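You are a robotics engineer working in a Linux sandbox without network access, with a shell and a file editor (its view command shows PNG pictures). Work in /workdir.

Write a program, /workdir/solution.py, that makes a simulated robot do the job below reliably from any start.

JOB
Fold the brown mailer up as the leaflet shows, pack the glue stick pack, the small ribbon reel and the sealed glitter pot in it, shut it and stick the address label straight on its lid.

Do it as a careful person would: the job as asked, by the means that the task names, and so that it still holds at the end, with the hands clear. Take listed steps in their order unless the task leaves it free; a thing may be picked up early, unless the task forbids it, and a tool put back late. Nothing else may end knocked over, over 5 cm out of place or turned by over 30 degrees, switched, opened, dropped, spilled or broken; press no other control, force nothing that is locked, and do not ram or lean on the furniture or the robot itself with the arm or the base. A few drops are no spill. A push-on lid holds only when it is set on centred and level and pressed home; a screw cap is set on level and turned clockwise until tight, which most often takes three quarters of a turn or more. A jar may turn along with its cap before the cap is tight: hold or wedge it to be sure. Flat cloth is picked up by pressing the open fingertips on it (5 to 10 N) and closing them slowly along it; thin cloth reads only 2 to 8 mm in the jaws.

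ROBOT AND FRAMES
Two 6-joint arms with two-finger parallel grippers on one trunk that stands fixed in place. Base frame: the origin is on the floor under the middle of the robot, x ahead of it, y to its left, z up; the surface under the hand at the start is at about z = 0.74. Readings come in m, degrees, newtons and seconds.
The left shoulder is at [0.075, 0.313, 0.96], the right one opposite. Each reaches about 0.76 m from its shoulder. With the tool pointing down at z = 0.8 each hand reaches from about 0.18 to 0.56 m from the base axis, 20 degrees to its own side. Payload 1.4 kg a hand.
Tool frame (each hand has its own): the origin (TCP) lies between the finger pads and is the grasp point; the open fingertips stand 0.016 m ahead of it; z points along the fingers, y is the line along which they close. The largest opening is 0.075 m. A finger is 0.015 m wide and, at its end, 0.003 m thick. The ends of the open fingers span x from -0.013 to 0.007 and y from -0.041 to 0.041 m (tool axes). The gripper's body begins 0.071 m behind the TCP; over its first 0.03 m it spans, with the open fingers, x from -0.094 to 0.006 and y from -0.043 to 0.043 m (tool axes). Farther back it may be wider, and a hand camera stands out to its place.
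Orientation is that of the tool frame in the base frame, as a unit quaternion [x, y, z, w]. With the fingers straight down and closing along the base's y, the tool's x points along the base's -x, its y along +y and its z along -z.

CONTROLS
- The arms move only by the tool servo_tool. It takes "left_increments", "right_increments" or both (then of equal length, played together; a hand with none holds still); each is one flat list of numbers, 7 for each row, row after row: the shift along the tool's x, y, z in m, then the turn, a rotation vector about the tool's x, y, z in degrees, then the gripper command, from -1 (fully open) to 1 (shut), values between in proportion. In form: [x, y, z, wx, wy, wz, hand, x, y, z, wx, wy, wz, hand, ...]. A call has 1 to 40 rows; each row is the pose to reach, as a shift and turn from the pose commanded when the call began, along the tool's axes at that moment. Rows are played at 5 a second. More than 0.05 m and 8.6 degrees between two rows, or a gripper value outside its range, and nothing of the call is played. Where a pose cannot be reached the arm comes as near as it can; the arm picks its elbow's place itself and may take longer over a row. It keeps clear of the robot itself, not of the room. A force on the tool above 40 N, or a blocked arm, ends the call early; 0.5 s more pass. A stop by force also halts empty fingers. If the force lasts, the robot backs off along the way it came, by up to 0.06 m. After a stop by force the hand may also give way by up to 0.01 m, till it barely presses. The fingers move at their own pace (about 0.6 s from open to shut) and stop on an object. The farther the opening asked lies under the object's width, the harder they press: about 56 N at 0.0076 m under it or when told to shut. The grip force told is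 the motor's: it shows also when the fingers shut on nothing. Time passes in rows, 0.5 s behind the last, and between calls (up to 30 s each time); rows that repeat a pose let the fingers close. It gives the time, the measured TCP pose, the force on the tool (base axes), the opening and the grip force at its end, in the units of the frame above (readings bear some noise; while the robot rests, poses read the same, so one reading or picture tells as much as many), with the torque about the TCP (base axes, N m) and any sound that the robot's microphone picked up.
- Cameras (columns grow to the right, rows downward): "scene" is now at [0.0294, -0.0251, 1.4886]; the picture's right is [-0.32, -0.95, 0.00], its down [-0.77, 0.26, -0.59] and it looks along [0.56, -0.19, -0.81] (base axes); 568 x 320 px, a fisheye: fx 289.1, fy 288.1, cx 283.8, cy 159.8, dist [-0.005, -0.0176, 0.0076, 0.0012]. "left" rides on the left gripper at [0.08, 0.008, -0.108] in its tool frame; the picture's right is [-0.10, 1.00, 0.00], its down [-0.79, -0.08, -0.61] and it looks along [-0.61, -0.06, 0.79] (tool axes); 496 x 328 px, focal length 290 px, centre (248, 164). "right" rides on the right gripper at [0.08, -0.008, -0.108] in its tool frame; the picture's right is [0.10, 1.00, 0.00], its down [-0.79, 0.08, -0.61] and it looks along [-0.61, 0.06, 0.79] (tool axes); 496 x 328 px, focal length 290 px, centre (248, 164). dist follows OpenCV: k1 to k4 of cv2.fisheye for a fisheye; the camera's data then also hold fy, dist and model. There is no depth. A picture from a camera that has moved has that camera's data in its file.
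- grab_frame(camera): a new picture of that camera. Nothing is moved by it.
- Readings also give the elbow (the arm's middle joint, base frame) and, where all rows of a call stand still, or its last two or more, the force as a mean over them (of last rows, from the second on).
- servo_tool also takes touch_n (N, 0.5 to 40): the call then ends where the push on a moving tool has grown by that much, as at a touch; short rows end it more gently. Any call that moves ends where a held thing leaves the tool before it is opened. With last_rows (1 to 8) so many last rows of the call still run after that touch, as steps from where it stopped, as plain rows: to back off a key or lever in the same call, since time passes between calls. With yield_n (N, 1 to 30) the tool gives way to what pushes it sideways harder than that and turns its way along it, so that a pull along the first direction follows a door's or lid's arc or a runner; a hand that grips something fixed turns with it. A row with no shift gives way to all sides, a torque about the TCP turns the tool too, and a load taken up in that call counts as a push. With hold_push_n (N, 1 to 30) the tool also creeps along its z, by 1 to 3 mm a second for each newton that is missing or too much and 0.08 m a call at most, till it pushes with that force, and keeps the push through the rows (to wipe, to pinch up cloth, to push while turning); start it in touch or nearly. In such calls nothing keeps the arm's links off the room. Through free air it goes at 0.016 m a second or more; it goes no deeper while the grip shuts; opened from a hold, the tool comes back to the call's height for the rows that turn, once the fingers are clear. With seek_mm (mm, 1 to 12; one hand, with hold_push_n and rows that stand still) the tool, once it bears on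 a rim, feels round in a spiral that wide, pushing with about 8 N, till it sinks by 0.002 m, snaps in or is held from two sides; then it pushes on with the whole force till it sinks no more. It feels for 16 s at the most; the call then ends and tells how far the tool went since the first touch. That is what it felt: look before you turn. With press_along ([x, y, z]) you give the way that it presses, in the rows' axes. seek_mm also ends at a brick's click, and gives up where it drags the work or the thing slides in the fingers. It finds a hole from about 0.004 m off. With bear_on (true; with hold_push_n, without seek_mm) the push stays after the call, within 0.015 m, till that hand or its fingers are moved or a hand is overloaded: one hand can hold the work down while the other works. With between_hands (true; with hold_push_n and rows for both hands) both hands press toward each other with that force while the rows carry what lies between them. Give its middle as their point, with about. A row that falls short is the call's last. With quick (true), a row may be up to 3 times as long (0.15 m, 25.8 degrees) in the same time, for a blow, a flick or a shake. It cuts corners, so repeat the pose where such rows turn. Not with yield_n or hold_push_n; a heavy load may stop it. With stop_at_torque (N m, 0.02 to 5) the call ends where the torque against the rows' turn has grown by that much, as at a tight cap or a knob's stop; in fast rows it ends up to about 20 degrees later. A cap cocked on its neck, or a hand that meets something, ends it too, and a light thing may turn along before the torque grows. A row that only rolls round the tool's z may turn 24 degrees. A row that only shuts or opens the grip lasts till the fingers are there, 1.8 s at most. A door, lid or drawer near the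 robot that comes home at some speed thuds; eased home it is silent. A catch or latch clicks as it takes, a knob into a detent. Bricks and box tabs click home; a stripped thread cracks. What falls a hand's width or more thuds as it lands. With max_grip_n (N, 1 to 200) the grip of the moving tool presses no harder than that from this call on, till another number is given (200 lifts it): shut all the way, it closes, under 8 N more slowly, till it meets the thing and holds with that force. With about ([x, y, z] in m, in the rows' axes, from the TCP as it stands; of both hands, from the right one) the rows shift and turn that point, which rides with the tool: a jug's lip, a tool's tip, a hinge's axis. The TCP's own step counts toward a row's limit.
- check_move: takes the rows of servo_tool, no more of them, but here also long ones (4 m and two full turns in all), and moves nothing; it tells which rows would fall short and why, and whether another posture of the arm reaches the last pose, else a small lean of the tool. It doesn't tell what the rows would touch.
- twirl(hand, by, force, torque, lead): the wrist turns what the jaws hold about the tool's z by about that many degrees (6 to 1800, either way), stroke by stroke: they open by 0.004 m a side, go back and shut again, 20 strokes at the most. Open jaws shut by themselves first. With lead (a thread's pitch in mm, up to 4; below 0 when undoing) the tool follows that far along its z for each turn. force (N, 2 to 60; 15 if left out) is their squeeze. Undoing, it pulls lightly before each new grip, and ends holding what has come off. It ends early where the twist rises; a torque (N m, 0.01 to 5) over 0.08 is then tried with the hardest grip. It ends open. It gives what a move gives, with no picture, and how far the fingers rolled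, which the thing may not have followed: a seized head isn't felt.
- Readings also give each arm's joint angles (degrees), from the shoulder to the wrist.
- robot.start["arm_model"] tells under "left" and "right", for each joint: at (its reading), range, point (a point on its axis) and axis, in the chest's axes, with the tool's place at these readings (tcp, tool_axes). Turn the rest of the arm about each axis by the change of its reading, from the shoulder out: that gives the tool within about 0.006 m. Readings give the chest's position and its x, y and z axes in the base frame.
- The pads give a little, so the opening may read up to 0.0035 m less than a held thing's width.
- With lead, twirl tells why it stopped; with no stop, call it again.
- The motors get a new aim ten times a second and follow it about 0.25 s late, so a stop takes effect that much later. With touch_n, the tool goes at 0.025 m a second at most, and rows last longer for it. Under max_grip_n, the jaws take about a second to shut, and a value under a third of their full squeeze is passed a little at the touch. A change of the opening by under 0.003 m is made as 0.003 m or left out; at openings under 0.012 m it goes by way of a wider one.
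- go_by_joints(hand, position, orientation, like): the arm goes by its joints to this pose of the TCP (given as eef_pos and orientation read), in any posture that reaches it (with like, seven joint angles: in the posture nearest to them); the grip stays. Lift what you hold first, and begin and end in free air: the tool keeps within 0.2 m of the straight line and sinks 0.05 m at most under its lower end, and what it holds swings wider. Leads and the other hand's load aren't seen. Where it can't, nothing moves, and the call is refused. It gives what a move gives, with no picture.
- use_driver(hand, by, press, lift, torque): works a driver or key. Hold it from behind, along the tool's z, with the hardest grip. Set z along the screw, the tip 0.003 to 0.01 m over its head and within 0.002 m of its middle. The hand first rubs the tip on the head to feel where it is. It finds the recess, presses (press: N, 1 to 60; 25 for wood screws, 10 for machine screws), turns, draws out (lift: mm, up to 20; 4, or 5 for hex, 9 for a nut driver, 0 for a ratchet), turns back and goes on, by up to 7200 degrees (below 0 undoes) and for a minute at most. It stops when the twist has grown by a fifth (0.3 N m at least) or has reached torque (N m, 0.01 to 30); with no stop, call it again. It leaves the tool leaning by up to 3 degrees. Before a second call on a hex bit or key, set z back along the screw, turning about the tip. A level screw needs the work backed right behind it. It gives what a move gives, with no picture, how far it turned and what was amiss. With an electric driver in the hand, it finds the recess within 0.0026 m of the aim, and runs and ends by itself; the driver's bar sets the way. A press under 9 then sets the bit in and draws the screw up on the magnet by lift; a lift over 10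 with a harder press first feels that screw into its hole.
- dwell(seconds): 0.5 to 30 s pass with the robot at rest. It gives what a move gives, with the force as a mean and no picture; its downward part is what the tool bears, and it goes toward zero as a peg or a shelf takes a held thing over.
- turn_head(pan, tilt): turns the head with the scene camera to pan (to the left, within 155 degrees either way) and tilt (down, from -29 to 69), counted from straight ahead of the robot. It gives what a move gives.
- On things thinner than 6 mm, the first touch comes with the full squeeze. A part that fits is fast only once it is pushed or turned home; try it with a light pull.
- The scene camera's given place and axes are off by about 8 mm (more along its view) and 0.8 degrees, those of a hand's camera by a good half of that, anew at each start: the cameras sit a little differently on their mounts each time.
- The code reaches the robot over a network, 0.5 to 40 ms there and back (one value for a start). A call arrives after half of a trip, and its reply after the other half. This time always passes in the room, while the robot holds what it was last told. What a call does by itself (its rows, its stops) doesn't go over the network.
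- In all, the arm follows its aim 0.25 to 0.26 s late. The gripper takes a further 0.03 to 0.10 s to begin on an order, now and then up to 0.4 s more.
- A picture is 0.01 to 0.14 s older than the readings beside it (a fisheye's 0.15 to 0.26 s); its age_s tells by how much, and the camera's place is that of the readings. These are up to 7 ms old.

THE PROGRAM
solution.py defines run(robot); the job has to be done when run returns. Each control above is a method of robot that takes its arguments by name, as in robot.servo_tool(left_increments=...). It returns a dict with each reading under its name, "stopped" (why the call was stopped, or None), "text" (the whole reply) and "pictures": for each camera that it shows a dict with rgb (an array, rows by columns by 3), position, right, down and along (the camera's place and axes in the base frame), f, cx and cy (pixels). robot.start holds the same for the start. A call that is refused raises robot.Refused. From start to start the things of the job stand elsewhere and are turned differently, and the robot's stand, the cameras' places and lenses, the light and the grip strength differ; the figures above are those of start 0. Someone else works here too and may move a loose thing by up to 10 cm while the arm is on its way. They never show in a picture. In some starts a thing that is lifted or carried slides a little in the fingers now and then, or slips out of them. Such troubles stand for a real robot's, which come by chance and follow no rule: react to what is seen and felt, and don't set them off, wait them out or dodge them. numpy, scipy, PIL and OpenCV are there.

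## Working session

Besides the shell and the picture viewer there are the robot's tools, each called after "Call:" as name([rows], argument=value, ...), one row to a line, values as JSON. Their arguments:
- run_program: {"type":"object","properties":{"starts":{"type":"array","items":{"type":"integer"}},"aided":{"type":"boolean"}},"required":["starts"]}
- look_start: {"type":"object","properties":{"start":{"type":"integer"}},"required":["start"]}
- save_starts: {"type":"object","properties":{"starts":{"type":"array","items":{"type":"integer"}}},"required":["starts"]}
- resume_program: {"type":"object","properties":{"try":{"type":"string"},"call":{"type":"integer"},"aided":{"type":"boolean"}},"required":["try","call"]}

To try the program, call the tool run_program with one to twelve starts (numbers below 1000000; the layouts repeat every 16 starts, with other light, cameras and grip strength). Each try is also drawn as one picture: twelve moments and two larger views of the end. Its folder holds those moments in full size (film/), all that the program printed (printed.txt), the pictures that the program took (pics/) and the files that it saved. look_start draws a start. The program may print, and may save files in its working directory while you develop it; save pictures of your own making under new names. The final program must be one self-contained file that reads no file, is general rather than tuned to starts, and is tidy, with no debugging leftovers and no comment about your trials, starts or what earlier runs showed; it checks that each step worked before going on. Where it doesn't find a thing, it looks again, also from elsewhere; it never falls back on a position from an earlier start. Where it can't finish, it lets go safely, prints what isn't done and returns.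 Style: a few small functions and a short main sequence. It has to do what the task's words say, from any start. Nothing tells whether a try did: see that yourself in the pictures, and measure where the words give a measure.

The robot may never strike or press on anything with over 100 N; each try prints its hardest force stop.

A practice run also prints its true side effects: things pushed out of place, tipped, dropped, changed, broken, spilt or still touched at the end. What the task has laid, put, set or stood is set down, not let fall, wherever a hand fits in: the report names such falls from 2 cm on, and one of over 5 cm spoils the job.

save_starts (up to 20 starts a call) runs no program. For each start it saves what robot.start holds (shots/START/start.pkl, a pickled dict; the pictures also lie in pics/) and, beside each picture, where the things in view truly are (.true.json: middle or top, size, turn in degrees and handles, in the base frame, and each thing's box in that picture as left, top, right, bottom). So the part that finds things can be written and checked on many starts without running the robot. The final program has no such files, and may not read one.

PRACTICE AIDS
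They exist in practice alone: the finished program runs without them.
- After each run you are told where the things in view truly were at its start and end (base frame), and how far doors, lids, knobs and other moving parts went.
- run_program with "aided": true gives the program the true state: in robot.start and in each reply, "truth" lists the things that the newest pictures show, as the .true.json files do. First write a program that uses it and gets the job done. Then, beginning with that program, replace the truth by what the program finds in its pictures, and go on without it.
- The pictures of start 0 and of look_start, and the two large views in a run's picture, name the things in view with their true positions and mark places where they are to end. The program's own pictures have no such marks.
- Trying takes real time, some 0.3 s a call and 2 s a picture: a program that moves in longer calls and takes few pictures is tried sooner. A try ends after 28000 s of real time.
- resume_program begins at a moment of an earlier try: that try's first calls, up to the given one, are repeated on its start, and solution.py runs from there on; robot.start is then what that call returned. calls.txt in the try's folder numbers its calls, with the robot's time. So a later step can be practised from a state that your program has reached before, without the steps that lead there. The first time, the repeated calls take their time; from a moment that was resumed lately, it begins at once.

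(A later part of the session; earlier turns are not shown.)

```bash
cd /workdir && cat src/40_vision.py src/50_rig.py
```

```text
# ---------------------------------------------------------------- fitting the model to pictures

ARM = {'left': slice(0, 11), 'right': slice(11, 22)}
MOUNT = {'left': slice(22, 28), 'right': slice(28, 34), 'scene': slice(34, 40)}
JITTER, POSE, ANGLES = slice(40, 46), slice(46, 49), slice(49, 49 + len(CREASES))
ARM_SPREAD = [.01, .006, .004, .7, .7, 1, 1, 1, 3, 2, 2]
ARM_DRIFT = [.0005] * 3 + [0, 0, .05, .05, .05, .15, .15, .15]
MOUNT_SPREAD = {'left': [.003] * 3 + [.4] * 3, 'right': [.003] * 3 + [.4] * 3, 'scene': [.006] * 3 + [.6] * 3}
JITTER_SPREAD = {'left': [.001] * 3 + [.25] * 3, 'right': [.001] * 3 + [.25] * 3, 'scene': [.0003] * 3 + [.03] * 3}

View = namedtuple('View', 'name picture poses openings brown light')


def make_view(name, picture, poses, openings):
    rgb = cv2.GaussianBlur(np.float32(picture['rgb']), (0, 0), 0.6)
    return View(name, picture, poses, openings, rgb[..., 0] - rgb[..., 2], rgb.mean(2))


def true_camera(state, view):
    """The camera's true place and axes, and how each entry of the state moves it."""
    place, axes = camera_of(view.picture)
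    twists = np.zeros((len(state), 6))
    if view.name in SIDE:
        tip, R = view.poses[view.name]
        true_tip, true_R, twists[ARM[view.name]] = as_it_is(view.name, state[ARM[view.name]], tip, R)
        place, axes = true_tip + true_R @ R.T @ (place - tip), true_R @ R.T @ axes
    twists[MOUNT[view.name]] = twists[JITTER] = np.vstack([shifts(axes.T), turns(axes.T, place)])
    error = state[MOUNT[view.name]] + state[JITTER]
    return (place + axes @ error[:3], axes @ spin(error[3:])), twists


def behind_arms(state, view, eye, points):
    """Which points an arm hides from the eye."""
    balls = np.vstack([arm_balls(hand, *as_it_is(hand, state[ARM[hand]], *view.poses[hand])[:2], view.openings[hand])
                       for hand in SIDE])
    balls = balls[np.linalg.norm(balls[:, :3] - eye, axis=1) > 0.08]
    rays, centres = points - eye, balls[:, :3] - eye
    along = np.clip(unit(rays) @ centres.T, 0, np.linalg.norm(rays, axis=1)[:, None])
    misses = (centres ** 2).sum(1) + along ** 2 - 2 * along * (unit(rays) @ centres.T)
    return (misses < (balls[:, 3] + 0.003) ** 2).any(1)


Edges = namedtuple('Edges', 'index pixels steps shade J')


def visible_edges(state, view, chosen=slice(None)):
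    """The rim points that should show as edges, with their pixels, a pixel's step outward and their Jacobian.

    Where more card lies beyond an edge, its shade tells whether that should be lighter (1) or darker (-1).
    """
    camera, camera_twists = true_camera(state, view)
    eye, index = camera[0], np.arange(len(RIM_PANEL))[chosen]
    R, t, twists = fold(state[POSE], state[ANGLES])
    faces = R[:, :, 2] * np.sign(((eye - t) * R[:, :, 2]).sum(1) - HALF_CARD)[:, None]
    panel = RIM_PANEL[index]
    out, face = np.einsum('nij,nj->ni', R[panel], RIM_OUT[index]), faces[panel]
    points = np.einsum('nij,nj->ni', R[panel], RIM_POINT[index]) + t[panel] + HALF_CARD * face
    rays, pixel = unit(points - eye), np.linalg.norm(points - eye, axis=1)[:, None] / view.picture['f']
    normal = unit(np.cross(np.cross(face, out), rays))
    normal *= np.sign((normal * out).sum(1))[:, None]
    step = normal * pixel
    shows = (first_hit(R, t, eye, points - 2 * step - 0.0005 * out) == panel) & ((points - eye) @ camera[1][:, 2] > 0.04)
    beyond = first_hit(R, t, eye, points + 2 * step + 0.002 * normal)
    shade = np.where(beyond < 0, 0, np.fix(2.5 * (faces[beyond, 2].clip(0) - face[:, 2].clip(0))).clip(-1, 1))
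    shows &= ((beyond < 0) | (shade != 0)) & ~behind_arms(state, view, eye, points)
    points = points - 2 * HALF_CARD * face * (RIM_CUT[index] & (shade > 0) & ((face * normal).sum(1) < 0))[:, None]
    wrench = np.hstack([normal, np.cross(points, normal)]) / pixel
    J = -wrench @ camera_twists.T
    J[:, POSE.start:] = wrench @ twists.T * np.hstack([np.ones((len(index), 3)), RIM_CARRIED[index]])
    pixels = project(view.picture, camera, points)
    shows &= ((pixels > 3) & (pixels < np.array(view.brown.shape[::-1]) - 4)).all(1)
    steps = project(view.picture, camera, points + step) - pixels
    return Edges(*(column[shows] for column in (index, pixels, steps, shade, J)))


def edge_offsets(view, edges, reach):
    """How many pixels farther out than expected the edges lie; nan where none is within reach."""
    offsets = np.arange(-np.ceil(np.max(reach, initial=1)) - 1, np.ceil(np.max(reach, initial=1)) + 1.1, 0.5)
    spots = edges.pixels[:, None] + offsets[:, None] * edges.steps[:, None]
    inner = edges.shade[:, None] != 0
    profile = np.where(inner, -0.5 * edges.shade[:, None] * sample(view.light, spots), sample(view.brown, spots))
    fall, offsets = np.nan_to_num(profile[:, :-3] - profile[:, 3:]), offsets[:-3] + 0.75
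    least = np.where(inner, 0.06, 0.15) * (np.abs(profile[:, :-3]) + 15)
    peak = (fall[:, 1:-1] >= fall[:, :-2]) & (fall[:, 1:-1] >= fall[:, 2:]) & (fall > least)[:, 1:-1]
    worth = peak * fall[:, 1:-1] * (1 - (offsets[1:-1] / np.reshape(reach, (-1, 1)) / 1.2) ** 2)
    best, rows = worth.argmax(1) + 1, np.arange(len(spots))
    a, b, c = (fall[rows, best + k] for k in (-1, 0, 1))
    return np.where(worth.max(1) > 0, offsets[best] + 0.25 * (a - c) / (a - 2 * b + c - 1e-6), np.nan)


def support(state, view, chosen=slice(None)):
    """For each rim point that should show, how well it lies on an edge (0 to 1)."""
    return np.nan_to_num(np.exp(-(edge_offsets(view, visible_edges(state, view, chosen), 3) / 1.5) ** 2))


def refine(mean, covariance, view, state, narrowings=(1, .7, .5, .35, .2, .1, .05, 0)):
    """One picture's update of a Kalman filter, iterated from this state."""
    prior, spread = np.linalg.inv(covariance), covariance
    for narrowing in narrowings:
        edges = visible_edges(state, view)
        reach = np.clip(2.5 * narrowing * np.sqrt((edges.J @ covariance * edges.J).sum(1)), 3, 40)
        offsets = edge_offsets(view, edges, reach)
        J, reach, offsets = (a[np.isfinite(offsets)] for a in (edges.J, reach, offsets))
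        change = 0 * state
        for _ in range(4):
            weights = 0.4 / (1 + ((offsets - J @ change) * 3 / reach) ** 2) ** 2 * 3 / reach
            spread = np.linalg.inv(prior + J.T * weights @ J)
            change = spread @ (J.T @ (weights * offsets) - prior @ (state - mean))
        state = state + change
    return state, (spread + spread.T) / 2


def scan_crease(state, view, crease, span):
    """The state with this crease at the angle, within the span, that fits the picture best."""
    k, trials = CREASES.index(crease), []
    for change in np.arange(-span, span + 1, 3.):
        trial = state.copy()
        trial[ANGLES.start + k] += change
        fits = support(trial, view, RIM_CARRIED[:, k])
        trials.append(((fits - 0.2).sum() - (change / span) ** 2, trial))
    return max(trials, key=lambda trial: trial[0])[1]


def search_pose(state, view, yaws):
    """The state with the mailer at the place and the yaw where its outline matches the picture best."""
    camera, cell, half = true_camera(state, view)[0], 0.004, 80
    xs, ys = np.arange(-0.12, 0.95, cell), np.arange(-0.7, 0.7, cell)
    table = np.stack(np.broadcast_arrays(xs[:, None], ys, TABLE), -1)
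    brown = np.nan_to_num(sample(view.brown / (view.light + 20), project(view.picture, camera, table)))
    brown = np.float32(np.clip(brown - np.median(brown[100:200, 100:250]).clip(max=0.05), 0, 0.2))
    trials = []
    for yaw in yaws:
        R, t, _ = fold([*state[POSE][:2], yaw], state[ANGLES])
        shape = np.zeros((2 * half + 1,) * 2, np.uint8)
        for panel, Q, shift in zip(PANELS.values(), R, t):
            rays = panel.outline @ Q.T + shift - camera[0]
            flat = camera[0][:2] + rays[:, :2] * (TABLE - camera[0][2]) / rays[:, 2:] - state[POSE][:2]
            cv2.fillPoly(shape, [np.int32(np.round(flat[:, ::-1] / cell + half))], 1)
        inside, around = shape - cv2.erode(shape, np.ones((7, 7))), cv2.dilate(shape, np.ones((7, 7))) - shape
        match = cv2.matchTemplate(brown, np.float32(inside / inside.sum() - around / around.sum()), cv2.TM_CCORR)
        i, j = np.unravel_index(match.argmax(), match.shape)
        trials.append((match[i, j], xs[i + half], ys[j + half], yaw))
    state = state.copy()
    state[POSE] = max(trials)[1:]
    return state


def fingertip_pixels(light, expected):
    """Where the dark fingertips end near the expected pixels; nan if that isn't clear."""
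    found = []
    for x, y in np.int32(expected):
        window = cv2.resize(light[y - 26:y + 34, x - 30:x + 30], None, fx=4, fy=4)
        labels = cv2.connectedComponents(np.uint8(window < (np.percentile(window[-30:], 15) + np.median(window[:24])) / 2))[1]
        ys, xs = np.nonzero(labels == np.bincount(labels[-1], minlength=2)[1:].argmax() + 1)
        top = ys.min(initial=len(labels))
        found.append([xs[ys < top + 6].mean() / 4 + x - 30.4, top / 4 + y - 26.5] if 0 < top < 210 else [np.nan] * 2)
    return np.array(found)


class Estimate:
    """All that is known of the arms' errors, the cameras' mounts and the mailer."""

    def __init__(self):
        spread = np.r_[ARM_SPREAD, ARM_SPREAD, *MOUNT_SPREAD.values(), np.ones(9), [0.5] * len(CREASES)]
        self.state, self.covariance = np.zeros(len(spread)), np.diag(spread ** 2)

    @property
    def pose(self):
        return self.state[POSE].copy()

    def angle(self, crease):
        return self.state[ANGLES][CREASES.index(crease)]

    def spread(self, crease):
        return np.sqrt(self.covariance.diagonal()[ANGLES][CREASES.index(crease)])

    def doubt(self, entries, spread):
        self.covariance[entries, entries] += np.diag(np.square(spread))

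    def reset(self, entries, values, spread):
        self.state[entries] = values
        self.covariance[entries, :] = self.covariance[:, entries] = 0
        self.doubt(entries, spread)

    def expect(self, crease, angle, spread=10):
        k = ANGLES.start + CREASES.index(crease)
        self.reset(slice(k, k + 1), angle, [spread])

    def take_in(self, view):
        """Fit the model to a picture. Tells whether it fitted; if not, the estimate stays as it was."""
        self.reset(JITTER, 0, JITTER_SPREAD[view.name])
        if view.name in SIDE:
            self.doubt(ARM[view.name], ARM_DRIFT)
        state, covariance = refine(self.state, self.covariance, view, self.state)
        doubtful = [crease for crease in CREASES if self.spread(crease) > 5]
        for crease in doubtful:
            state = scan_crease(state, view, crease, 3 * round(self.spread(crease)))
        if doubtful:
            state, covariance = refine(self.state, self.covariance, view, state, (.1, .05, 0, 0))
        fits = support(state, view)
        if len(fits) < 20 or fits.mean() < 0.5:
            return False
        self.state, self.covariance = state, covariance
        return True

    def take_in_fingertips(self, views):
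        """Tie a hand's camera to its fingertips, from pictures with one opening and changing backgrounds."""
        view = views[-1]
        camera, twists = true_camera(self.state, view)
        tip, R, _ = as_it_is(view.name, self.state[ARM[view.name]], *view.poses[view.name])
        points = np.array([tip + R @ [0.005, s * (view.openings[view.name] / 2 + 0.0015), 0] for s in (-1, 1)])
        expected = project(view.picture, camera, points)
        missed = (fingertip_pixels(np.percentile([v.light for v in views], 75, axis=0), expected) - expected).ravel()
        J = np.zeros((4, len(self.state)))
        for k in range(len(self.state))[MOUNT[view.name]]:
            moved = points - 1e-3 * (twists[k, :3] + np.cross(twists[k, 3:], points))
            J[:, k] = 1e3 * (project(view.picture, camera, moved) - expected).ravel()
        J, missed = J[np.isfinite(missed)], missed[np.isfinite(missed)]
        gain = self.covariance @ J.T @ np.linalg.inv(J @ self.covariance @ J.T + np.eye(len(J)))
        self.state, self.covariance = self.state + gain @ missed, self.covariance - gain @ J @ self.covariance


# ---------------------------------------------------------------- moving and looking

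OPEN = 0.075
FRICTION = np.array([.2, .25, .25, .2, .3, .2])  # degrees by which each joint trails its command
FLEX = 0.00025                                   # metres per newton by which the links bend, unseen by the readings
Way = namedtuple('Way', 'tip R opening force step', defaults=(0., np.zeros(3), 0.04))


def raised(way, height):
    return Way(way.tip + height * Z, way.R, way.opening)


def backed(way, distance):
    return Way(way.tip - distance * way.R[:, 2], way.R, way.opening)


def touching(point, R, toward=-Z, force=0 * Z, step=0.015):
    """The way that puts the shut fingers' foremost corner, toward a direction, on this point."""
    x, y, _ = np.tanh(R.T @ toward / 0.1)
    return Way(point - R @ [0.0075 * x - 0.0025, 0.003 * y, 0], R, 0., force, step)


def leg(hand, start, end, count):
    """Poses from one set of joint angles to another, with the fingertips on a straight line if that is in reach."""
    poses = [forward(hand, q)[:2] for q in np.linspace(start, end, count + 1)]
    straight = [(tip, R) for tip, (_, R) in zip(np.linspace(poses[0][0], poses[-1][0], count + 1), poses)]
    return straight if all(joints(hand, *pose)[1] > 1 for pose in straight[1:-1]) else poses


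def too_far(poses, step):
    return any(np.linalg.norm(b[0] - a[0]) > step or np.linalg.norm(spin_between(a[1], b[1])) > 8 for a, b in zip(poses, poses[1:]))


class Rig:
    """The robot, moved in true coordinates, and what its pictures have told."""

    def __init__(self, robot):
        self.robot, self.reply, self.known, self.clicks = robot, robot.start, Estimate(), 0
        self.lag = {hand: np.zeros(6) for hand in SIDE}
        self.aim = {hand: joints(hand, *self.read(hand))[0] for hand in SIDE}

    def read(self, hand):
        R = Rotation.from_quat(self.reply[f'{hand}_orientation']).as_matrix()
        return np.array(self.reply[f'{hand}_eef_pos']) + TIP * R[:, 2], R

    def pose(self, hand):
        return as_it_is(hand, self.known.state[ARM[hand]], *self.read(hand))[:2]

    def width(self, hand):
        return self.reply[f'{hand}_grip_width']

    def command(self, hand, way):
        return command_for(hand, self.known.state[ARM[hand]], way.tip + FLEX * way.force, way.R, way.force)

    def reaches(self, hand, ways, margin=3):
        return all(self.command(hand, way)[1] > margin for way in ways)

    def settle(self, *hands):
        """Take the commanded pose from the readings, of hands that rest in free air."""
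        for hand in hands:
            self.aim[hand] = joints(hand, *self.read(hand))[0] + self.lag[hand]

    def move(self, paths, **options):
        """Take one hand or both through equally many ways."""
        if not all(self.reaches(hand, ways, 0) for hand, ways in paths.items()):
            raise Trouble('a pose is out of reach')
        rows = {hand: [(*forward(hand, self.aim[hand])[:2], None)] for hand in paths}
        for ways in zip(*paths.values()):
            legs = {}
            for hand, way in zip(paths, ways):
                q = self.command(hand, way)[0]
                self.lag[hand] = np.clip(q - self.aim[hand] + 2 * self.lag[hand], -FRICTION, FRICTION)
                legs[hand], self.aim[hand] = (self.aim[hand], q + self.lag[hand]), q + self.lag[hand]
            count = 1
            while any(too_far(leg(hand, *legs[hand], count), way.step) for hand, way in zip(paths, ways)):
                count += 1
            for hand, way in zip(paths, ways):
                rows[hand] += [(*pose, way.opening) for pose in leg(hand, *legs[hand], count)[1:]]
        for first in range(0, max(map(len, rows.values())) - 1, 40):
            self.play({hand: rows[hand][first:first + 41] for hand in paths}, options)

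    def play(self, rows, options):
        increments = {}
        for hand, ((tip0, R0, _), *rest) in rows.items():
            increments[f'{hand}_increments'] = [
                float(value) for tip, R, opening in rest for value in
                (*(R0.T @ (tip - TIP * R[:, 2] - tip0) + TIP * Z), *spin_between(R0, R), 1 - 2 * opening / OPEN)]
        try:
            self.reply = self.robot.servo_tool(**increments, **options)
        except self.robot.Refused as refusal:
            self.settle(*rows)
            raise Trouble(f'a move was refused: {refusal}')
        self.clicks += 'click' in self.reply['text']
        if self.reply['stopped'] or 'out of reach' in self.reply['text']:
            self.lag = {hand: np.zeros(6) for hand in SIDE}
            self.settle(*SIDE)
            why = self.reply['stopped'] or 'out of reach'
            raise (Slip if 'left the tool' in why else Trouble)(f'a move ended early: {why}')

    def arrive(self, paths):
        """A move that ends in free air."""
        self.move(paths)
        self.settle(*paths)

    def grip(self, hand, opening, **options):
        """Open or shut the jaws where they are. Tells how far they stay apart."""
        pose = forward(hand, self.aim[hand])[:2]
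        self.play({hand: [(*pose, opening)] * 2}, options)
        return self.width(hand)

    def wait(self, seconds):
        self.reply = self.robot.dwell(seconds=seconds)

    def view(self, camera):
        self.reply = {**self.reply, **self.robot.grab_frame(camera=camera)}
        return make_view(camera, self.reply['pictures'][camera], {hand: self.read(hand) for hand in SIDE},
                         {hand: self.width(hand) for hand in SIDE})

    def look(self, camera):
        return self.known.take_in(self.view(camera))

    def mailer(self, hand='right'):
        return Place(self.known.pose, -SIDE[hand])


class Place:
    """The mailer's axes on the table; with u mirrored, the left hand can do as the right one does."""

    def __init__(self, pose, mirror=1):
        self.origin, self.axes = np.array([*pose[:2], TABLE]), spin(pose[2] * Z) * [mirror, 1, 1]
        self.u, self.v = self.axes.T[:2]

    def at(self, u, v, w=0.):
        return self.origin + self.axes @ [u, v, w]

    def tool(self, lean_u, lean_v, camera):
        """A tool that leans toward +u and +v, with its camera toward a bearing counted from u."""
        return frame(-self.axes @ np.r_[np.tan(np.radians([lean_u, lean_v])), 1], self.axes @ [cosd(camera), sind(camera), 0])


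def between(x, xs, rows):
    """Rows of numbers, given at the places xs, interpolated at x."""
    return np.array([np.interp(x, xs, column) for column in np.transpose(rows)])


def from_shoulder(hand, point, lean, sideways=0, roll=0):
    """A tool at this point that leans toward its shoulder and sideways; at no roll its camera is on the shoulder's side."""
    back = shoulder(hand) - point
    return Place([0, 0, np.degrees(np.arctan2(back[1], back[0]))]).tool(lean, sideways * SIDE[hand], roll * SIDE[hand])


def come_down(rig, ways, height=0.09):
    """Bring hands to just above these ways."""
    rig.arrive({hand: [raised(way, height), raised(way, 0.012)] for hand, way in ways.items()})


def press(rig, hand, way, newtons):
    pressing = way._replace(force=-newtons * Z, step=0.012)
    rig.move({hand: [way._replace(step=0.004), pressing]})
    return pressing


def insist(rig, hand, ways, hold=None):
    """Go through these ways even if card that gives way between the jaws is taken for a slip."""
    for way in ways:
        paths = {hand: [way]}
        for _ in range(3):
            try:
                rig.move(paths)
                break
            except Slip:
                paths.update({OTHER[hand]: [hold]} if hold else {})


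def let_go(rig, ways, height=0.09):
    rig.arrive({hand: [way._replace(force=0 * Z, step=0.02), raised(way, height)] for hand, way in ways.items()})


def park(rig, *hands, wide=False):
    """Lift these hands and take them to their own sides."""
    paths = {}
    for hand in hands:
        tip, R = rig.pose(hand)
        spot = np.array([0.22, 0.52 * SIDE[hand], 0.95] if wide else [0.25, 0.3 * SIDE[hand], 0.93])
        lifted = Way(tip + max(0, 0.87 - tip[2]) * Z, R, min(OPEN, rig.width(hand)))
        parked = Way(spot, from_shoulder(hand, spot, 0, 0, 45 if wide else 0), lifted.opening)
        paths[hand] = [lifted if rig.reaches(hand, [lifted]) else parked, parked]
    rig.arrive(paths)


def find_mailer(rig, yaws):
    """Search the table for the mailer, turned to one of these yaws."""
    for pan, tilt in (0, 62), (-12, 58), (12, 58):
        rig.reply = rig.robot.turn_head(pan=pan, tilt=tilt)
        rig.wait(0.5)
        view = rig.view('scene')
        for _ in range(2):
            rig.known.reset(POSE, search_pose(rig.known.state, view, yaws)[POSE], (0.008, 0.008, 3))
        if rig.known.take_in(view):
            return view
    raise Trouble('the mailer is not to be seen')


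def locate(rig, spread=(0.006, 0.006, 3)):
    """Fit the mailer anew in the scene camera's picture; search for it if it has been moved."""
    rig.known.doubt(POSE, spread)
    if not rig.look('scene'):
        park(rig, *SIDE)
        find_mailer(rig, rig.known.pose[2] + np.arange(-60, 61, 5))
    return rig.mailer()


def viewing_way(rig, hand, target, lean, sideways, roll):
    """A way from which the hand's camera sees the target, drawn toward the shoulder till it is in reach."""
    for nearer in np.arange(0, 0.3, 0.02):
        point = target + nearer * unit((shoulder(hand) - target) * [1, 1, 0])
        R = from_shoulder(hand, point, lean, sideways, roll)
        ray = R @ unit(np.array([-0.35, 0, 1]))
        way = Way(point + 0.1 * Z - 0.06 * ray * [1, 1, 0] / max(0.5, -ray[2]), R, OPEN)
        if rig.reaches(hand, [way], 8):
            return way
    raise Trouble('the mailer is out of reach')


def calibrate(rig, hand):
    """Learn the arm's errors from pictures of the flat blank in several postures."""
    views = []
    for posture in (10, 0, 0), (30, 0, 95), (20, 30, 60), (20, -25, -60), (35, 0, -95):
        rig.arrive({hand: [viewing_way(rig, hand, rig.mailer().at(0, 0.04), *posture)]})
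        views.append(rig.view(hand))
        if not rig.known.take_in(views[-1]):
            park(rig, hand)
            locate(rig)
    rig.known.take_in_fingertips(views)
    park(rig, hand)
```

```bash
cd /workdir && cat src/60_shift.py src/70_fold.py
```

```text
# ---------------------------------------------------------------- sliding the blank about

class Room:
    """Where the table is free, from a picture of it with the flat blank."""
    CELL, CORNER = 0.004, np.array([0.1, -0.6])

    def __init__(self, state, view):
        cells = np.stack(np.meshgrid(np.arange(190), np.arange(300), indexing='ij'), -1) * self.CELL + self.CORNER
        table, camera, mailer = np.dstack([cells, np.full(cells.shape[:2], TABLE)]), true_camera(state, view)[0], Place(state[POSE])
        pixels = project(view.picture, camera, table)
        light = np.log(np.nan_to_num(sample(view.light, pixels)) + 10)
        tint = np.nan_to_num(sample(view.brown / (view.light + 10), pixels))
        hidden = cv2.dilate(np.uint8(panel_at((table - mailer.origin) @ mailer.axes) >= 0), np.ones((7, 7))) > 0
        hidden |= behind_arms(state, view, camera[0], table.reshape(-1, 3)).reshape(hidden.shape)
        middle = ~hidden & (np.linalg.norm(cells - [0.45, -0.05], axis=2) < 0.25)
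        plain = (np.abs(tint - np.median(tint[middle])) < 0.1) & (np.abs(light - np.median(light[middle])) < 0.5)
        plain &= np.hypot(*np.gradient(cv2.GaussianBlur(light, (0, 0), 0.7))) < 0.05
        on_table = (plain & ~hidden)[:, 75:225].sum(1) > 0.4 * (~hidden)[:, 75:225].sum(1)
        first = min(60, np.convolve(on_table, np.ones(6), 'valid').argmax())
        taken = ~plain & ~hidden
        taken[:first + 4] = False
        taken = cv2.morphologyEx(np.uint8(taken), cv2.MORPH_OPEN, np.ones((2, 2)))
        self.edge = self.CORNER[0] + first * self.CELL
        self.distance = cv2.distanceTransform(1 - taken, cv2.DIST_L2, 5) * self.CELL

    def clearance(self, points):
        cell = np.int32(np.clip((points[..., :2] - self.CORNER) / self.CELL + 0.5, 0, np.array(self.distance.shape) - 1))
        return self.distance[cell[..., 0], cell[..., 1]]

    def place_for(self, outline, yaw, wish):
        """The pose nearest to the one wished at which these points (u, v) are clear of other things."""
        places = np.array([(x, y) for x in np.arange(max(0.33, self.edge + 0.06), 0.46, 0.01) for y in np.arange(-0.25, 0.2, 0.01)])
        lack = np.maximum(0, 0.02 - self.clearance(places[:, None] + outline @ spin(yaw * Z)[:2, :2].T))
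        return np.r_[places[np.argmin(np.linalg.norm(places - wish, axis=1) + 20 * lack.mean(1) + 5 * lack.max(1))], yaw]


OUTER = np.flatnonzero(np.all([panel_at(RIM_POINT + 0.02 * RIM_OUT @ spin(a * Z)) < 0 for a in (-50, 0, 50)], axis=0))
CENTRE = np.r_[np.argwhere(PANEL_MAP >= 0).mean(0)[::-1] / 1000 - 0.3, 0]
DRAG_RADIUS = 0.115  # the mean distance of the blank's friction from its centre


def strokes():
    """Pushes on the flat blank: the rim point, the pole about which the blank then turns, and the turn."""
    found = []
    for k in OUTER[::2]:
        for push in -RIM_OUT[k] @ np.array([spin(a * Z) for a in (-10, 0, 10)]):
            lever = np.cross(RIM_POINT[k] - CENTRE, push)[2] + 1e-6
            pole = CENTRE + np.cross(Z, push) * DRAG_RADIUS ** 2 / lever
            reach = np.linalg.norm(RIM_POINT[k] - pole) * np.sign(lever)
            found += [(k, pole, np.degrees(length / reach)) for length in (0.025, 0.05, 0.08, 0.12, 0.17, 0.23)
                      if length < 0.09 + abs(lever)]
    return found


def pivoted(pose, pole, turn):
    return np.r_[(Place(pose).at(*pole) - spin((pose[2] + turn) * Z) @ pole)[:2], pose[2] + turn]


def misses(poses, goal):
    """How far poses are from the goal, with a degree of yaw counted as 1.5 mm."""
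    centres = [p[..., 0] + 1j * (p[..., 1] + CENTRE[1] * np.exp(1j * np.radians(p[..., 2]))) for p in (poses, goal)]
    return np.hypot(np.abs(centres[0] - centres[1]), 0.0015 * wrap(poses[..., 2] - goal[2]))


def followed(poses, changes):
    """Poses after changes that are given in their own axes."""
    shift = (changes[..., 0] + 1j * changes[..., 1]) * np.exp(1j * np.radians(poses[..., 2]))
    return poses + np.stack(np.broadcast_arrays(shift.real, shift.imag, changes[..., 2]), -1)


def pushing_ways(rig, room, poses, k):
    """A hand and its fingertip's ways along the table that push this rim point through the poses."""
    clear = [room.clearance(RIM_POINT[OUTER] @ Place(pose).axes.T + Place(pose).origin).min() for pose in poses]
    spots = [(poses[0], 0.014)] + [(pose, 0.004) for pose in poses]
    tips = np.array([Place(pose).at(*(RIM_POINT[k] + gap * RIM_OUT[k])[:2]) for pose, gap in spots])
    pushes = unit(np.gradient(tips, axis=0))
    if min(clear) < min(0.008, clear[0]) or room.clearance(tips).min() < 0.03 or tips[:, 0].min() < max(room.edge + 0.015, 0.25):
        return None
    for lean in 0, 15, 30, 40:
        for hand in sorted(SIDE, key=lambda hand: -SIDE[hand] * tips[0, 1]):
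            ways = [touching(tip, from_shoulder(hand, tip, lean, 0, 90), force=0.7 * push - 1.5 * Z, step=0.006) for tip, push in zip(tips, pushes)]
            if all(way.R[:, 2] @ push > -0.1 for way, push in zip(ways, pushes)) and rig.reaches(hand, [*ways, raised(ways[0], 0.09)], 5):
                return hand, ways


def turn_flat_blank(rig, room, goal):
    """Push the blank by its rim till it lies near the goal, each time by the best first of two strokes."""
    pushes = strokes()
    changes = np.array([pivoted(np.zeros(3), pole, turn) for _, pole, turn in pushes])
    for _ in range(10):
        pose = rig.known.pose
        if misses(pose, goal) < 0.025:
            return
        ends = followed(pose, changes)
        later = misses(followed(ends[:, None], changes[::5]), goal).min(1)
        for best in np.argsort(0.4 * misses(ends, goal) + np.minimum(misses(ends, goal), later + 0.01)):
            k, pole, turn = pushes[best]
            plan = pushing_ways(rig, room, [pivoted(pose, pole, part) for part in np.linspace(0, turn, 7)], k)
            if plan:
                break
        else:
            break
        hand, ways = plan
        come_down(rig, {hand: ways[0]})
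        rig.move({hand: [ways[0]._replace(force=0 * Z, step=0.004), *ways]})
        let_go(rig, {hand: ways[-1]})
        park(rig, hand)
        rig.known.reset(POSE, ends[best], (0.01, 0.01, 5))
        locate(rig)
    if misses(rig.known.pose, goal) > 0.05:
        raise Trouble('the blank could not be turned')


# ---------------------------------------------------------------- bending creases

class Hinge:
    """A point of a crease, with the directions of its panel when flat and when folded square."""

    def __init__(self, rig, crease, at=0., angles=None):
        panel, known = PANELS[crease], rig.known
        R, t, _ = fold(known.pose, [(angles or {}).get(name, known.angle(name)) for name in CREASES])
        R, t = R[NAMES.index(panel.parent)], t[NAMES.index(panel.parent)]
        self.point = R @ (panel.crease + at * np.abs(np.cross(panel.way, Z))) + t
        self.flat, self.square = R @ panel.way, R @ Z
        self.crease, self.length = crease, np.ptp(panel.outline @ np.cross(panel.way, Z))

    def along(self, angle):
        return cosd(angle) * self.flat + sind(angle) * self.square

    def push(self, angle, radius, R, effort=1., gap=0., opening=0.):
        """The way in which a fingertip holds the panel at this angle from its outer side; of open fingers, the rear one."""
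        normal = self.along(angle + 90)
        force = effort * CREASE_STIFFNESS * self.length * (0.45 * angle + 5.5) / radius * normal
        way = touching(self.point + radius * self.along(angle) - (HALF_CARD + gap) * normal, R, normal, force)
        return way._replace(tip=way.tip - (opening / 2 + 0.003 * (opening > 0)) * self.outer(R), opening=opening)

    def outer(self, R):
        return R[:, 1] * np.sign(R[:, 1] @ self.flat)


CREASE_STIFFNESS = 0.0367  # N m per degree of spring-back and metre of crease
LEANING = 76               # the back wall rests at this angle till the side walls are rolled
KEPT = 0.6                 # the part of a bend that stays after it has been held


def bear(rig, hand, way, direction):
    """Push on along a direction till the soft arm has truly come to this way."""
    extra = 0.
    for _ in range(3):
        lack = (way.tip + FLEX * way.force - rig.pose(hand)[0]) @ direction
        if abs(lack) < 0.0015:
            break
        extra = np.clip(extra + 1.2 * lack, -0.025, 0.025)
        rig.move({hand: [way._replace(tip=way.tip + extra * direction)]})


def edge_way(hinge, R, opening, radius, angle, height=0., force=0 * Z, step=0.012):
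    """The way that puts the outer finger's pad at a panel's edge."""
    return Way(hinge.point + radius * hinge.along(angle) + (height - HALF_CARD) * Z - opening / 2 * hinge.outer(R), R, opening, force, step)


def lift_edge(rig, hand, hinge, R, opening, radius, newtons, top):
    """Press a pad against the edge of a panel that lies flat, and lead it up along its arc by friction."""
    way = lambda *args, **options: edge_way(hinge, R, opening, *args, **options)
    rig.move({hand: [way(radius + 0.012, 0, -0.005, step=0.004)]})
    floor = (rig.pose(hand)[0] - way(radius, 0).tip)[2]
    lifted = lambda angle, lift: way(radius, angle, floor, lift * hinge.along(angle + 90) - newtons * hinge.along(angle))
    ways = [way(radius + 0.012, 0, floor), way(radius - 0.004, 0, floor - 0.001, step=0.004), lifted(0, -1)]
    rig.move({hand: ways + [lifted(angle, 0.27 * newtons * min(1, angle / 20)) for angle in range(10, top + 1, 10)]})
    for lift in 0.32, 0.36, 0.4, 0.45:
        out = rig.pose(hand)[0] - way(0, 0, floor).tip
        if out[2] > radius * sind(top - 10):
            break
        rig.move({hand: [lifted(top, lift * newtons)]})
    return floor


def ease_edge(rig, hand, hinge, R, opening, radius, newtons, top, floor):
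    """Let a lifted edge spring back, and take the pad off it."""
    angles = np.linspace(top, KEPT * top, 4)
    ways = [edge_way(hinge, R, opening, radius, a, floor, part * (2 * hinge.along(a + 90) - newtons * hinge.along(a)))
            for a, part in zip(angles, (1, 0.7, 0.4, 0))]
    off = edge_way(hinge, R, opening, radius + 0.015, angles[-1])
    rig.arrive({hand: [*ways[1:], off, raised(off, 0.03)]})


def start_back_wall(rig, front_hand, near):
    """Hold the back wall down and lift the blank's front edge, which leaves the lid standing off the table."""
    mailer, lid_hand, camera = rig.mailer(), OTHER[front_hand], 90 - 90 * near
    hinge = Hinge(rig, 'back', 0.03 * near)
    hinge.flat = -hinge.flat
    hold, R = touching(mailer.at(0.03 * near, 0.085, 0.003), mailer.tool(0, 30, camera)), mailer.tool(0, -6, camera)
    come_down(rig, {lid_hand: hold, front_hand: edge_way(hinge, R, 0.03, 0.168, 0)})
    press(rig, lid_hand, hold, 18)
    floor = lift_edge(rig, front_hand, hinge, R, 0.03, 0.156, 8, 60)
    rig.wait(6)
    ease_edge(rig, front_hand, hinge, R, 0.03, 0.156, 8, 60, floor)
    let_go(rig, {lid_hand: hold})
    rig.known.expect('back', 30, 8)


def bend(rig, hand, hinge, way, start, top, seconds=10):
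    """Lead a panel along these ways to the top angle, hold it there, and let it spring back."""
    rig.move({hand: [way(angle, effort=min(1, (angle - start + 5) / 25)) for angle in np.linspace(start, top, 12)]})
    bear(rig, hand, way(top), hinge.along(top + 90))
    rig.wait(seconds)
    ways = [way(top - (1 - KEPT) * top * part, effort=1 - part) for part in np.linspace(0.2, 1, 5)]
    ways.append(way(KEPT * top, effort=0, gap=0.015))
    rig.arrive({hand: [*ways, backed(ways[-1], 0.07)]})
    rig.known.expect(hinge.crease, KEPT * top, 6)


def bend_back_wall(rig, front_hand, near, top):
    """Hold the base and push the back wall over from behind."""
    mailer, lid_hand, camera = rig.mailer(), OTHER[front_hand], 90 - 90 * near
    hinge, now = Hinge(rig, 'back'), rig.known.angle('back')

    def way(angle, effort=1., gap=0.):
        radius = np.interp(angle, (45, 70, 90, 110, 135), (0.18, 0.115, 0.09, 0.07, 0.056))
        R = mailer.tool(0, np.interp(angle, (38, 58, 112), (40, 62, 10)), camera)
        push = hinge.push(angle, radius, R, effort * np.interp(angle, (138, 148), (1, 1.7)), gap)
        return push._replace(force=push.force - np.interp(angle, (130, 145), (0.35, 0.1)) * np.linalg.norm(push.force) * hinge.along(angle))

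    first = way(now, effort=0, gap=0.023)
    rig.arrive({lid_hand: [backed(first, 0.12), backed(first, 0.04), first]})
    bend(rig, lid_hand, hinge, way, now, top)
    rig.known.expect('lid', 0, 4)


def start_front_wall(rig, front_hand, near):
    """Put a finger under the front wall while the base stands off the table, press the base down and lift the wall a little."""
    mailer, lid_hand, camera = rig.mailer(), OTHER[front_hand], 90 - 90 * near
    hinge, R = Hinge(rig, 'front', 0.03 * near), mailer.tool(0, -55, camera)
    hold = touching(mailer.at(0.03 * near, 0.01, 0.003), mailer.tool(0, 25, camera))
    way = lambda angle, **options: hinge.push(angle, 0.04, R, **options)
    first = way(14, effort=0)
    rig.arrive({front_hand: [backed(first, 0.12), backed(first, 0.06), first], lid_hand: [raised(hold, 0.09), raised(hold, 0.05), raised(hold, 0.03)]})
    press(rig, lid_hand, hold, 18)
    bend(rig, front_hand, hinge, way, 14, 38, 1)
    let_go(rig, {lid_hand: hold})


def carry(rig, goal):
    """Take the mailer by its standing flap and slide it to the goal."""
    start, back = rig.known.pose, rig.known.angle('back')
    places = [Place(pose) for pose in np.linspace(start, [*goal[:2], start[2] + wrap(goal[2] - start[2])], 7)]
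    ways = [Way(place.at(0, 0.0515 + 0.177 * cosd(back), 0.177), place.tool(38, 0, 0), step=0.015) for place in places]
    first, last = ways[0]._replace(opening=OPEN), ways[-1]._replace(opening=0.04)
    rig.arrive({'right': [backed(first, 0.05), first]})
    if rig.grip('right', 0) < 0.001:
        raise Trouble('the flap was missed')
    rig.move({'right': [way._replace(tip=way.tip + 0.004 * Z) for way in ways] + ways[-1:]})
    rig.grip('right', last.opening)
    rig.arrive({'right': [backed(last, 0.05)]})
    rig.known.reset(POSE, goal, (0.006, 0.006, 4))
    park(rig, 'right')


def nudge(rig, hand, hinge, radius, R, end):
    """Push a wall to an angle at which the friction of its crease will keep it."""
    start = rig.known.angle(hinge.crease)
    sense = np.sign(end - start)

    def way(angle, gap=0., moment=0.):
        normal = sense * hinge.along(angle + 90)
        return touching(hinge.point + radius * hinge.along(angle) - (HALF_CARD + gap) * normal, R, normal, moment / radius * normal)

    first, last = way(start, 0.024), way(end, 0, 0.12)
    rig.arrive({hand: [backed(first, 0.06), first]})
    rig.move({hand: [way(start), last]})
    rig.arrive({hand: [first, backed(first, 0.06)]})
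    rig.known.expect(hinge.crease, end, 3)


def lean_lid(rig):
    hold = hold_base(rig, 'left', 12)
    nudge(rig, 'right', Hinge(rig, 'back', 0.05), 0.13, rig.mailer().tool(42, -30, 0), LEANING)
    let_go(rig, {'left': hold})


def bend_front_wall(rig, top):
    """Hold the base and push the front wall over with the pad of an open hand."""
    mailer, hinge, now = rig.mailer(), Hinge(rig, 'front', 0.065), rig.known.angle('front')
    hold = touching(mailer.at(0.082, 0.022, 0.003), mailer.tool(35, -3, 179))

    def way(angle, **options):
        push = hinge.push(angle, 0.042, mailer.tool(-32, -28, 180), opening=np.interp(angle, (40, 110), (0.05, 0.02)), **options)
        return push._replace(tip=push.tip + 0.011 * (hinge.along(angle) - hinge.along(max(angle, 62))))

    first = way(now, effort=0)
    first = first._replace(tip=first.tip + 0.012 * hinge.flat)
    outside = hold._replace(tip=hold.tip + 0.04 * mailer.u - 0.02 * mailer.v + 0.06 * Z)
    rig.arrive({'right': [raised(outside, 0.05), outside, raised(hold, 0.012)], 'left': [raised(first, h) for h in (0.1, 0.05, 0.02)]})
    press(rig, 'right', hold, 20)
    rig.move({'left': [first._replace(step=0.004)]})
    bend(rig, 'left', hinge, way, now, top)
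    rig.arrive({'right': [hold._replace(step=0.02), outside, raised(outside, 0.05)]})


def hold_base(rig, hand, newtons=18):
    """Press the middle of the base down, from the hand's own side."""
    mailer = rig.mailer(hand)
    hold = touching(mailer.at(0.02, 0.005, 0.003), mailer.tool(35, -20, -10))
    come_down(rig, {hand: hold})
    return press(rig, hand, hold, newtons)


def bend_ear(rig, hand, wall, top=148):
    """Push an ear round its crease, low down so that its wall isn't bent back."""
    mailer, ear = rig.mailer(hand), f'{hand} {wall} ear'
    hinge, now = Hinge(rig, ear, 0.061 if wall == 'back' else -0.061), rig.known.angle(ear)
    tools = ((35, 0, 260), (30, -33, 207)) if wall == 'back' else ((16, -20, 220), (31, 4, 210))

    def way(angle, effort=1., gap=0.):
        push = hinge.push(angle, 0.036, mailer.tool(*between(angle, (-25, 140), tools)), 0.65 * effort, gap)
        return push._replace(force=push.force - effort * (angle > 90) * Z)

    first = way(now, effort=0, gap=0.016)
    rig.arrive({hand: [backed(first, 0.1), backed(first, 0.04), first]})
    bend(rig, hand, hinge, way, now, top)


def square_walls(rig):
    """Push the back and front walls upright against their ears, with the base held."""
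    mailer = rig.mailer()
    beside = Way(mailer.at(0.17, 0.02, 0.16), mailer.tool(40, 0, 0))
    rig.arrive({'right': [beside]})
    nudge(rig, 'right', Hinge(rig, 'back', 0.108), 0.112, beside.R, 97)
    rig.arrive({'right': [beside]})
    nudge(rig, 'right', Hinge(rig, 'front', 0.068), 0.044, mailer.tool(30, -14, 0), 96)
    for wall in 'front', 'back':
        rig.known.expect(wall, 89, 2)
```

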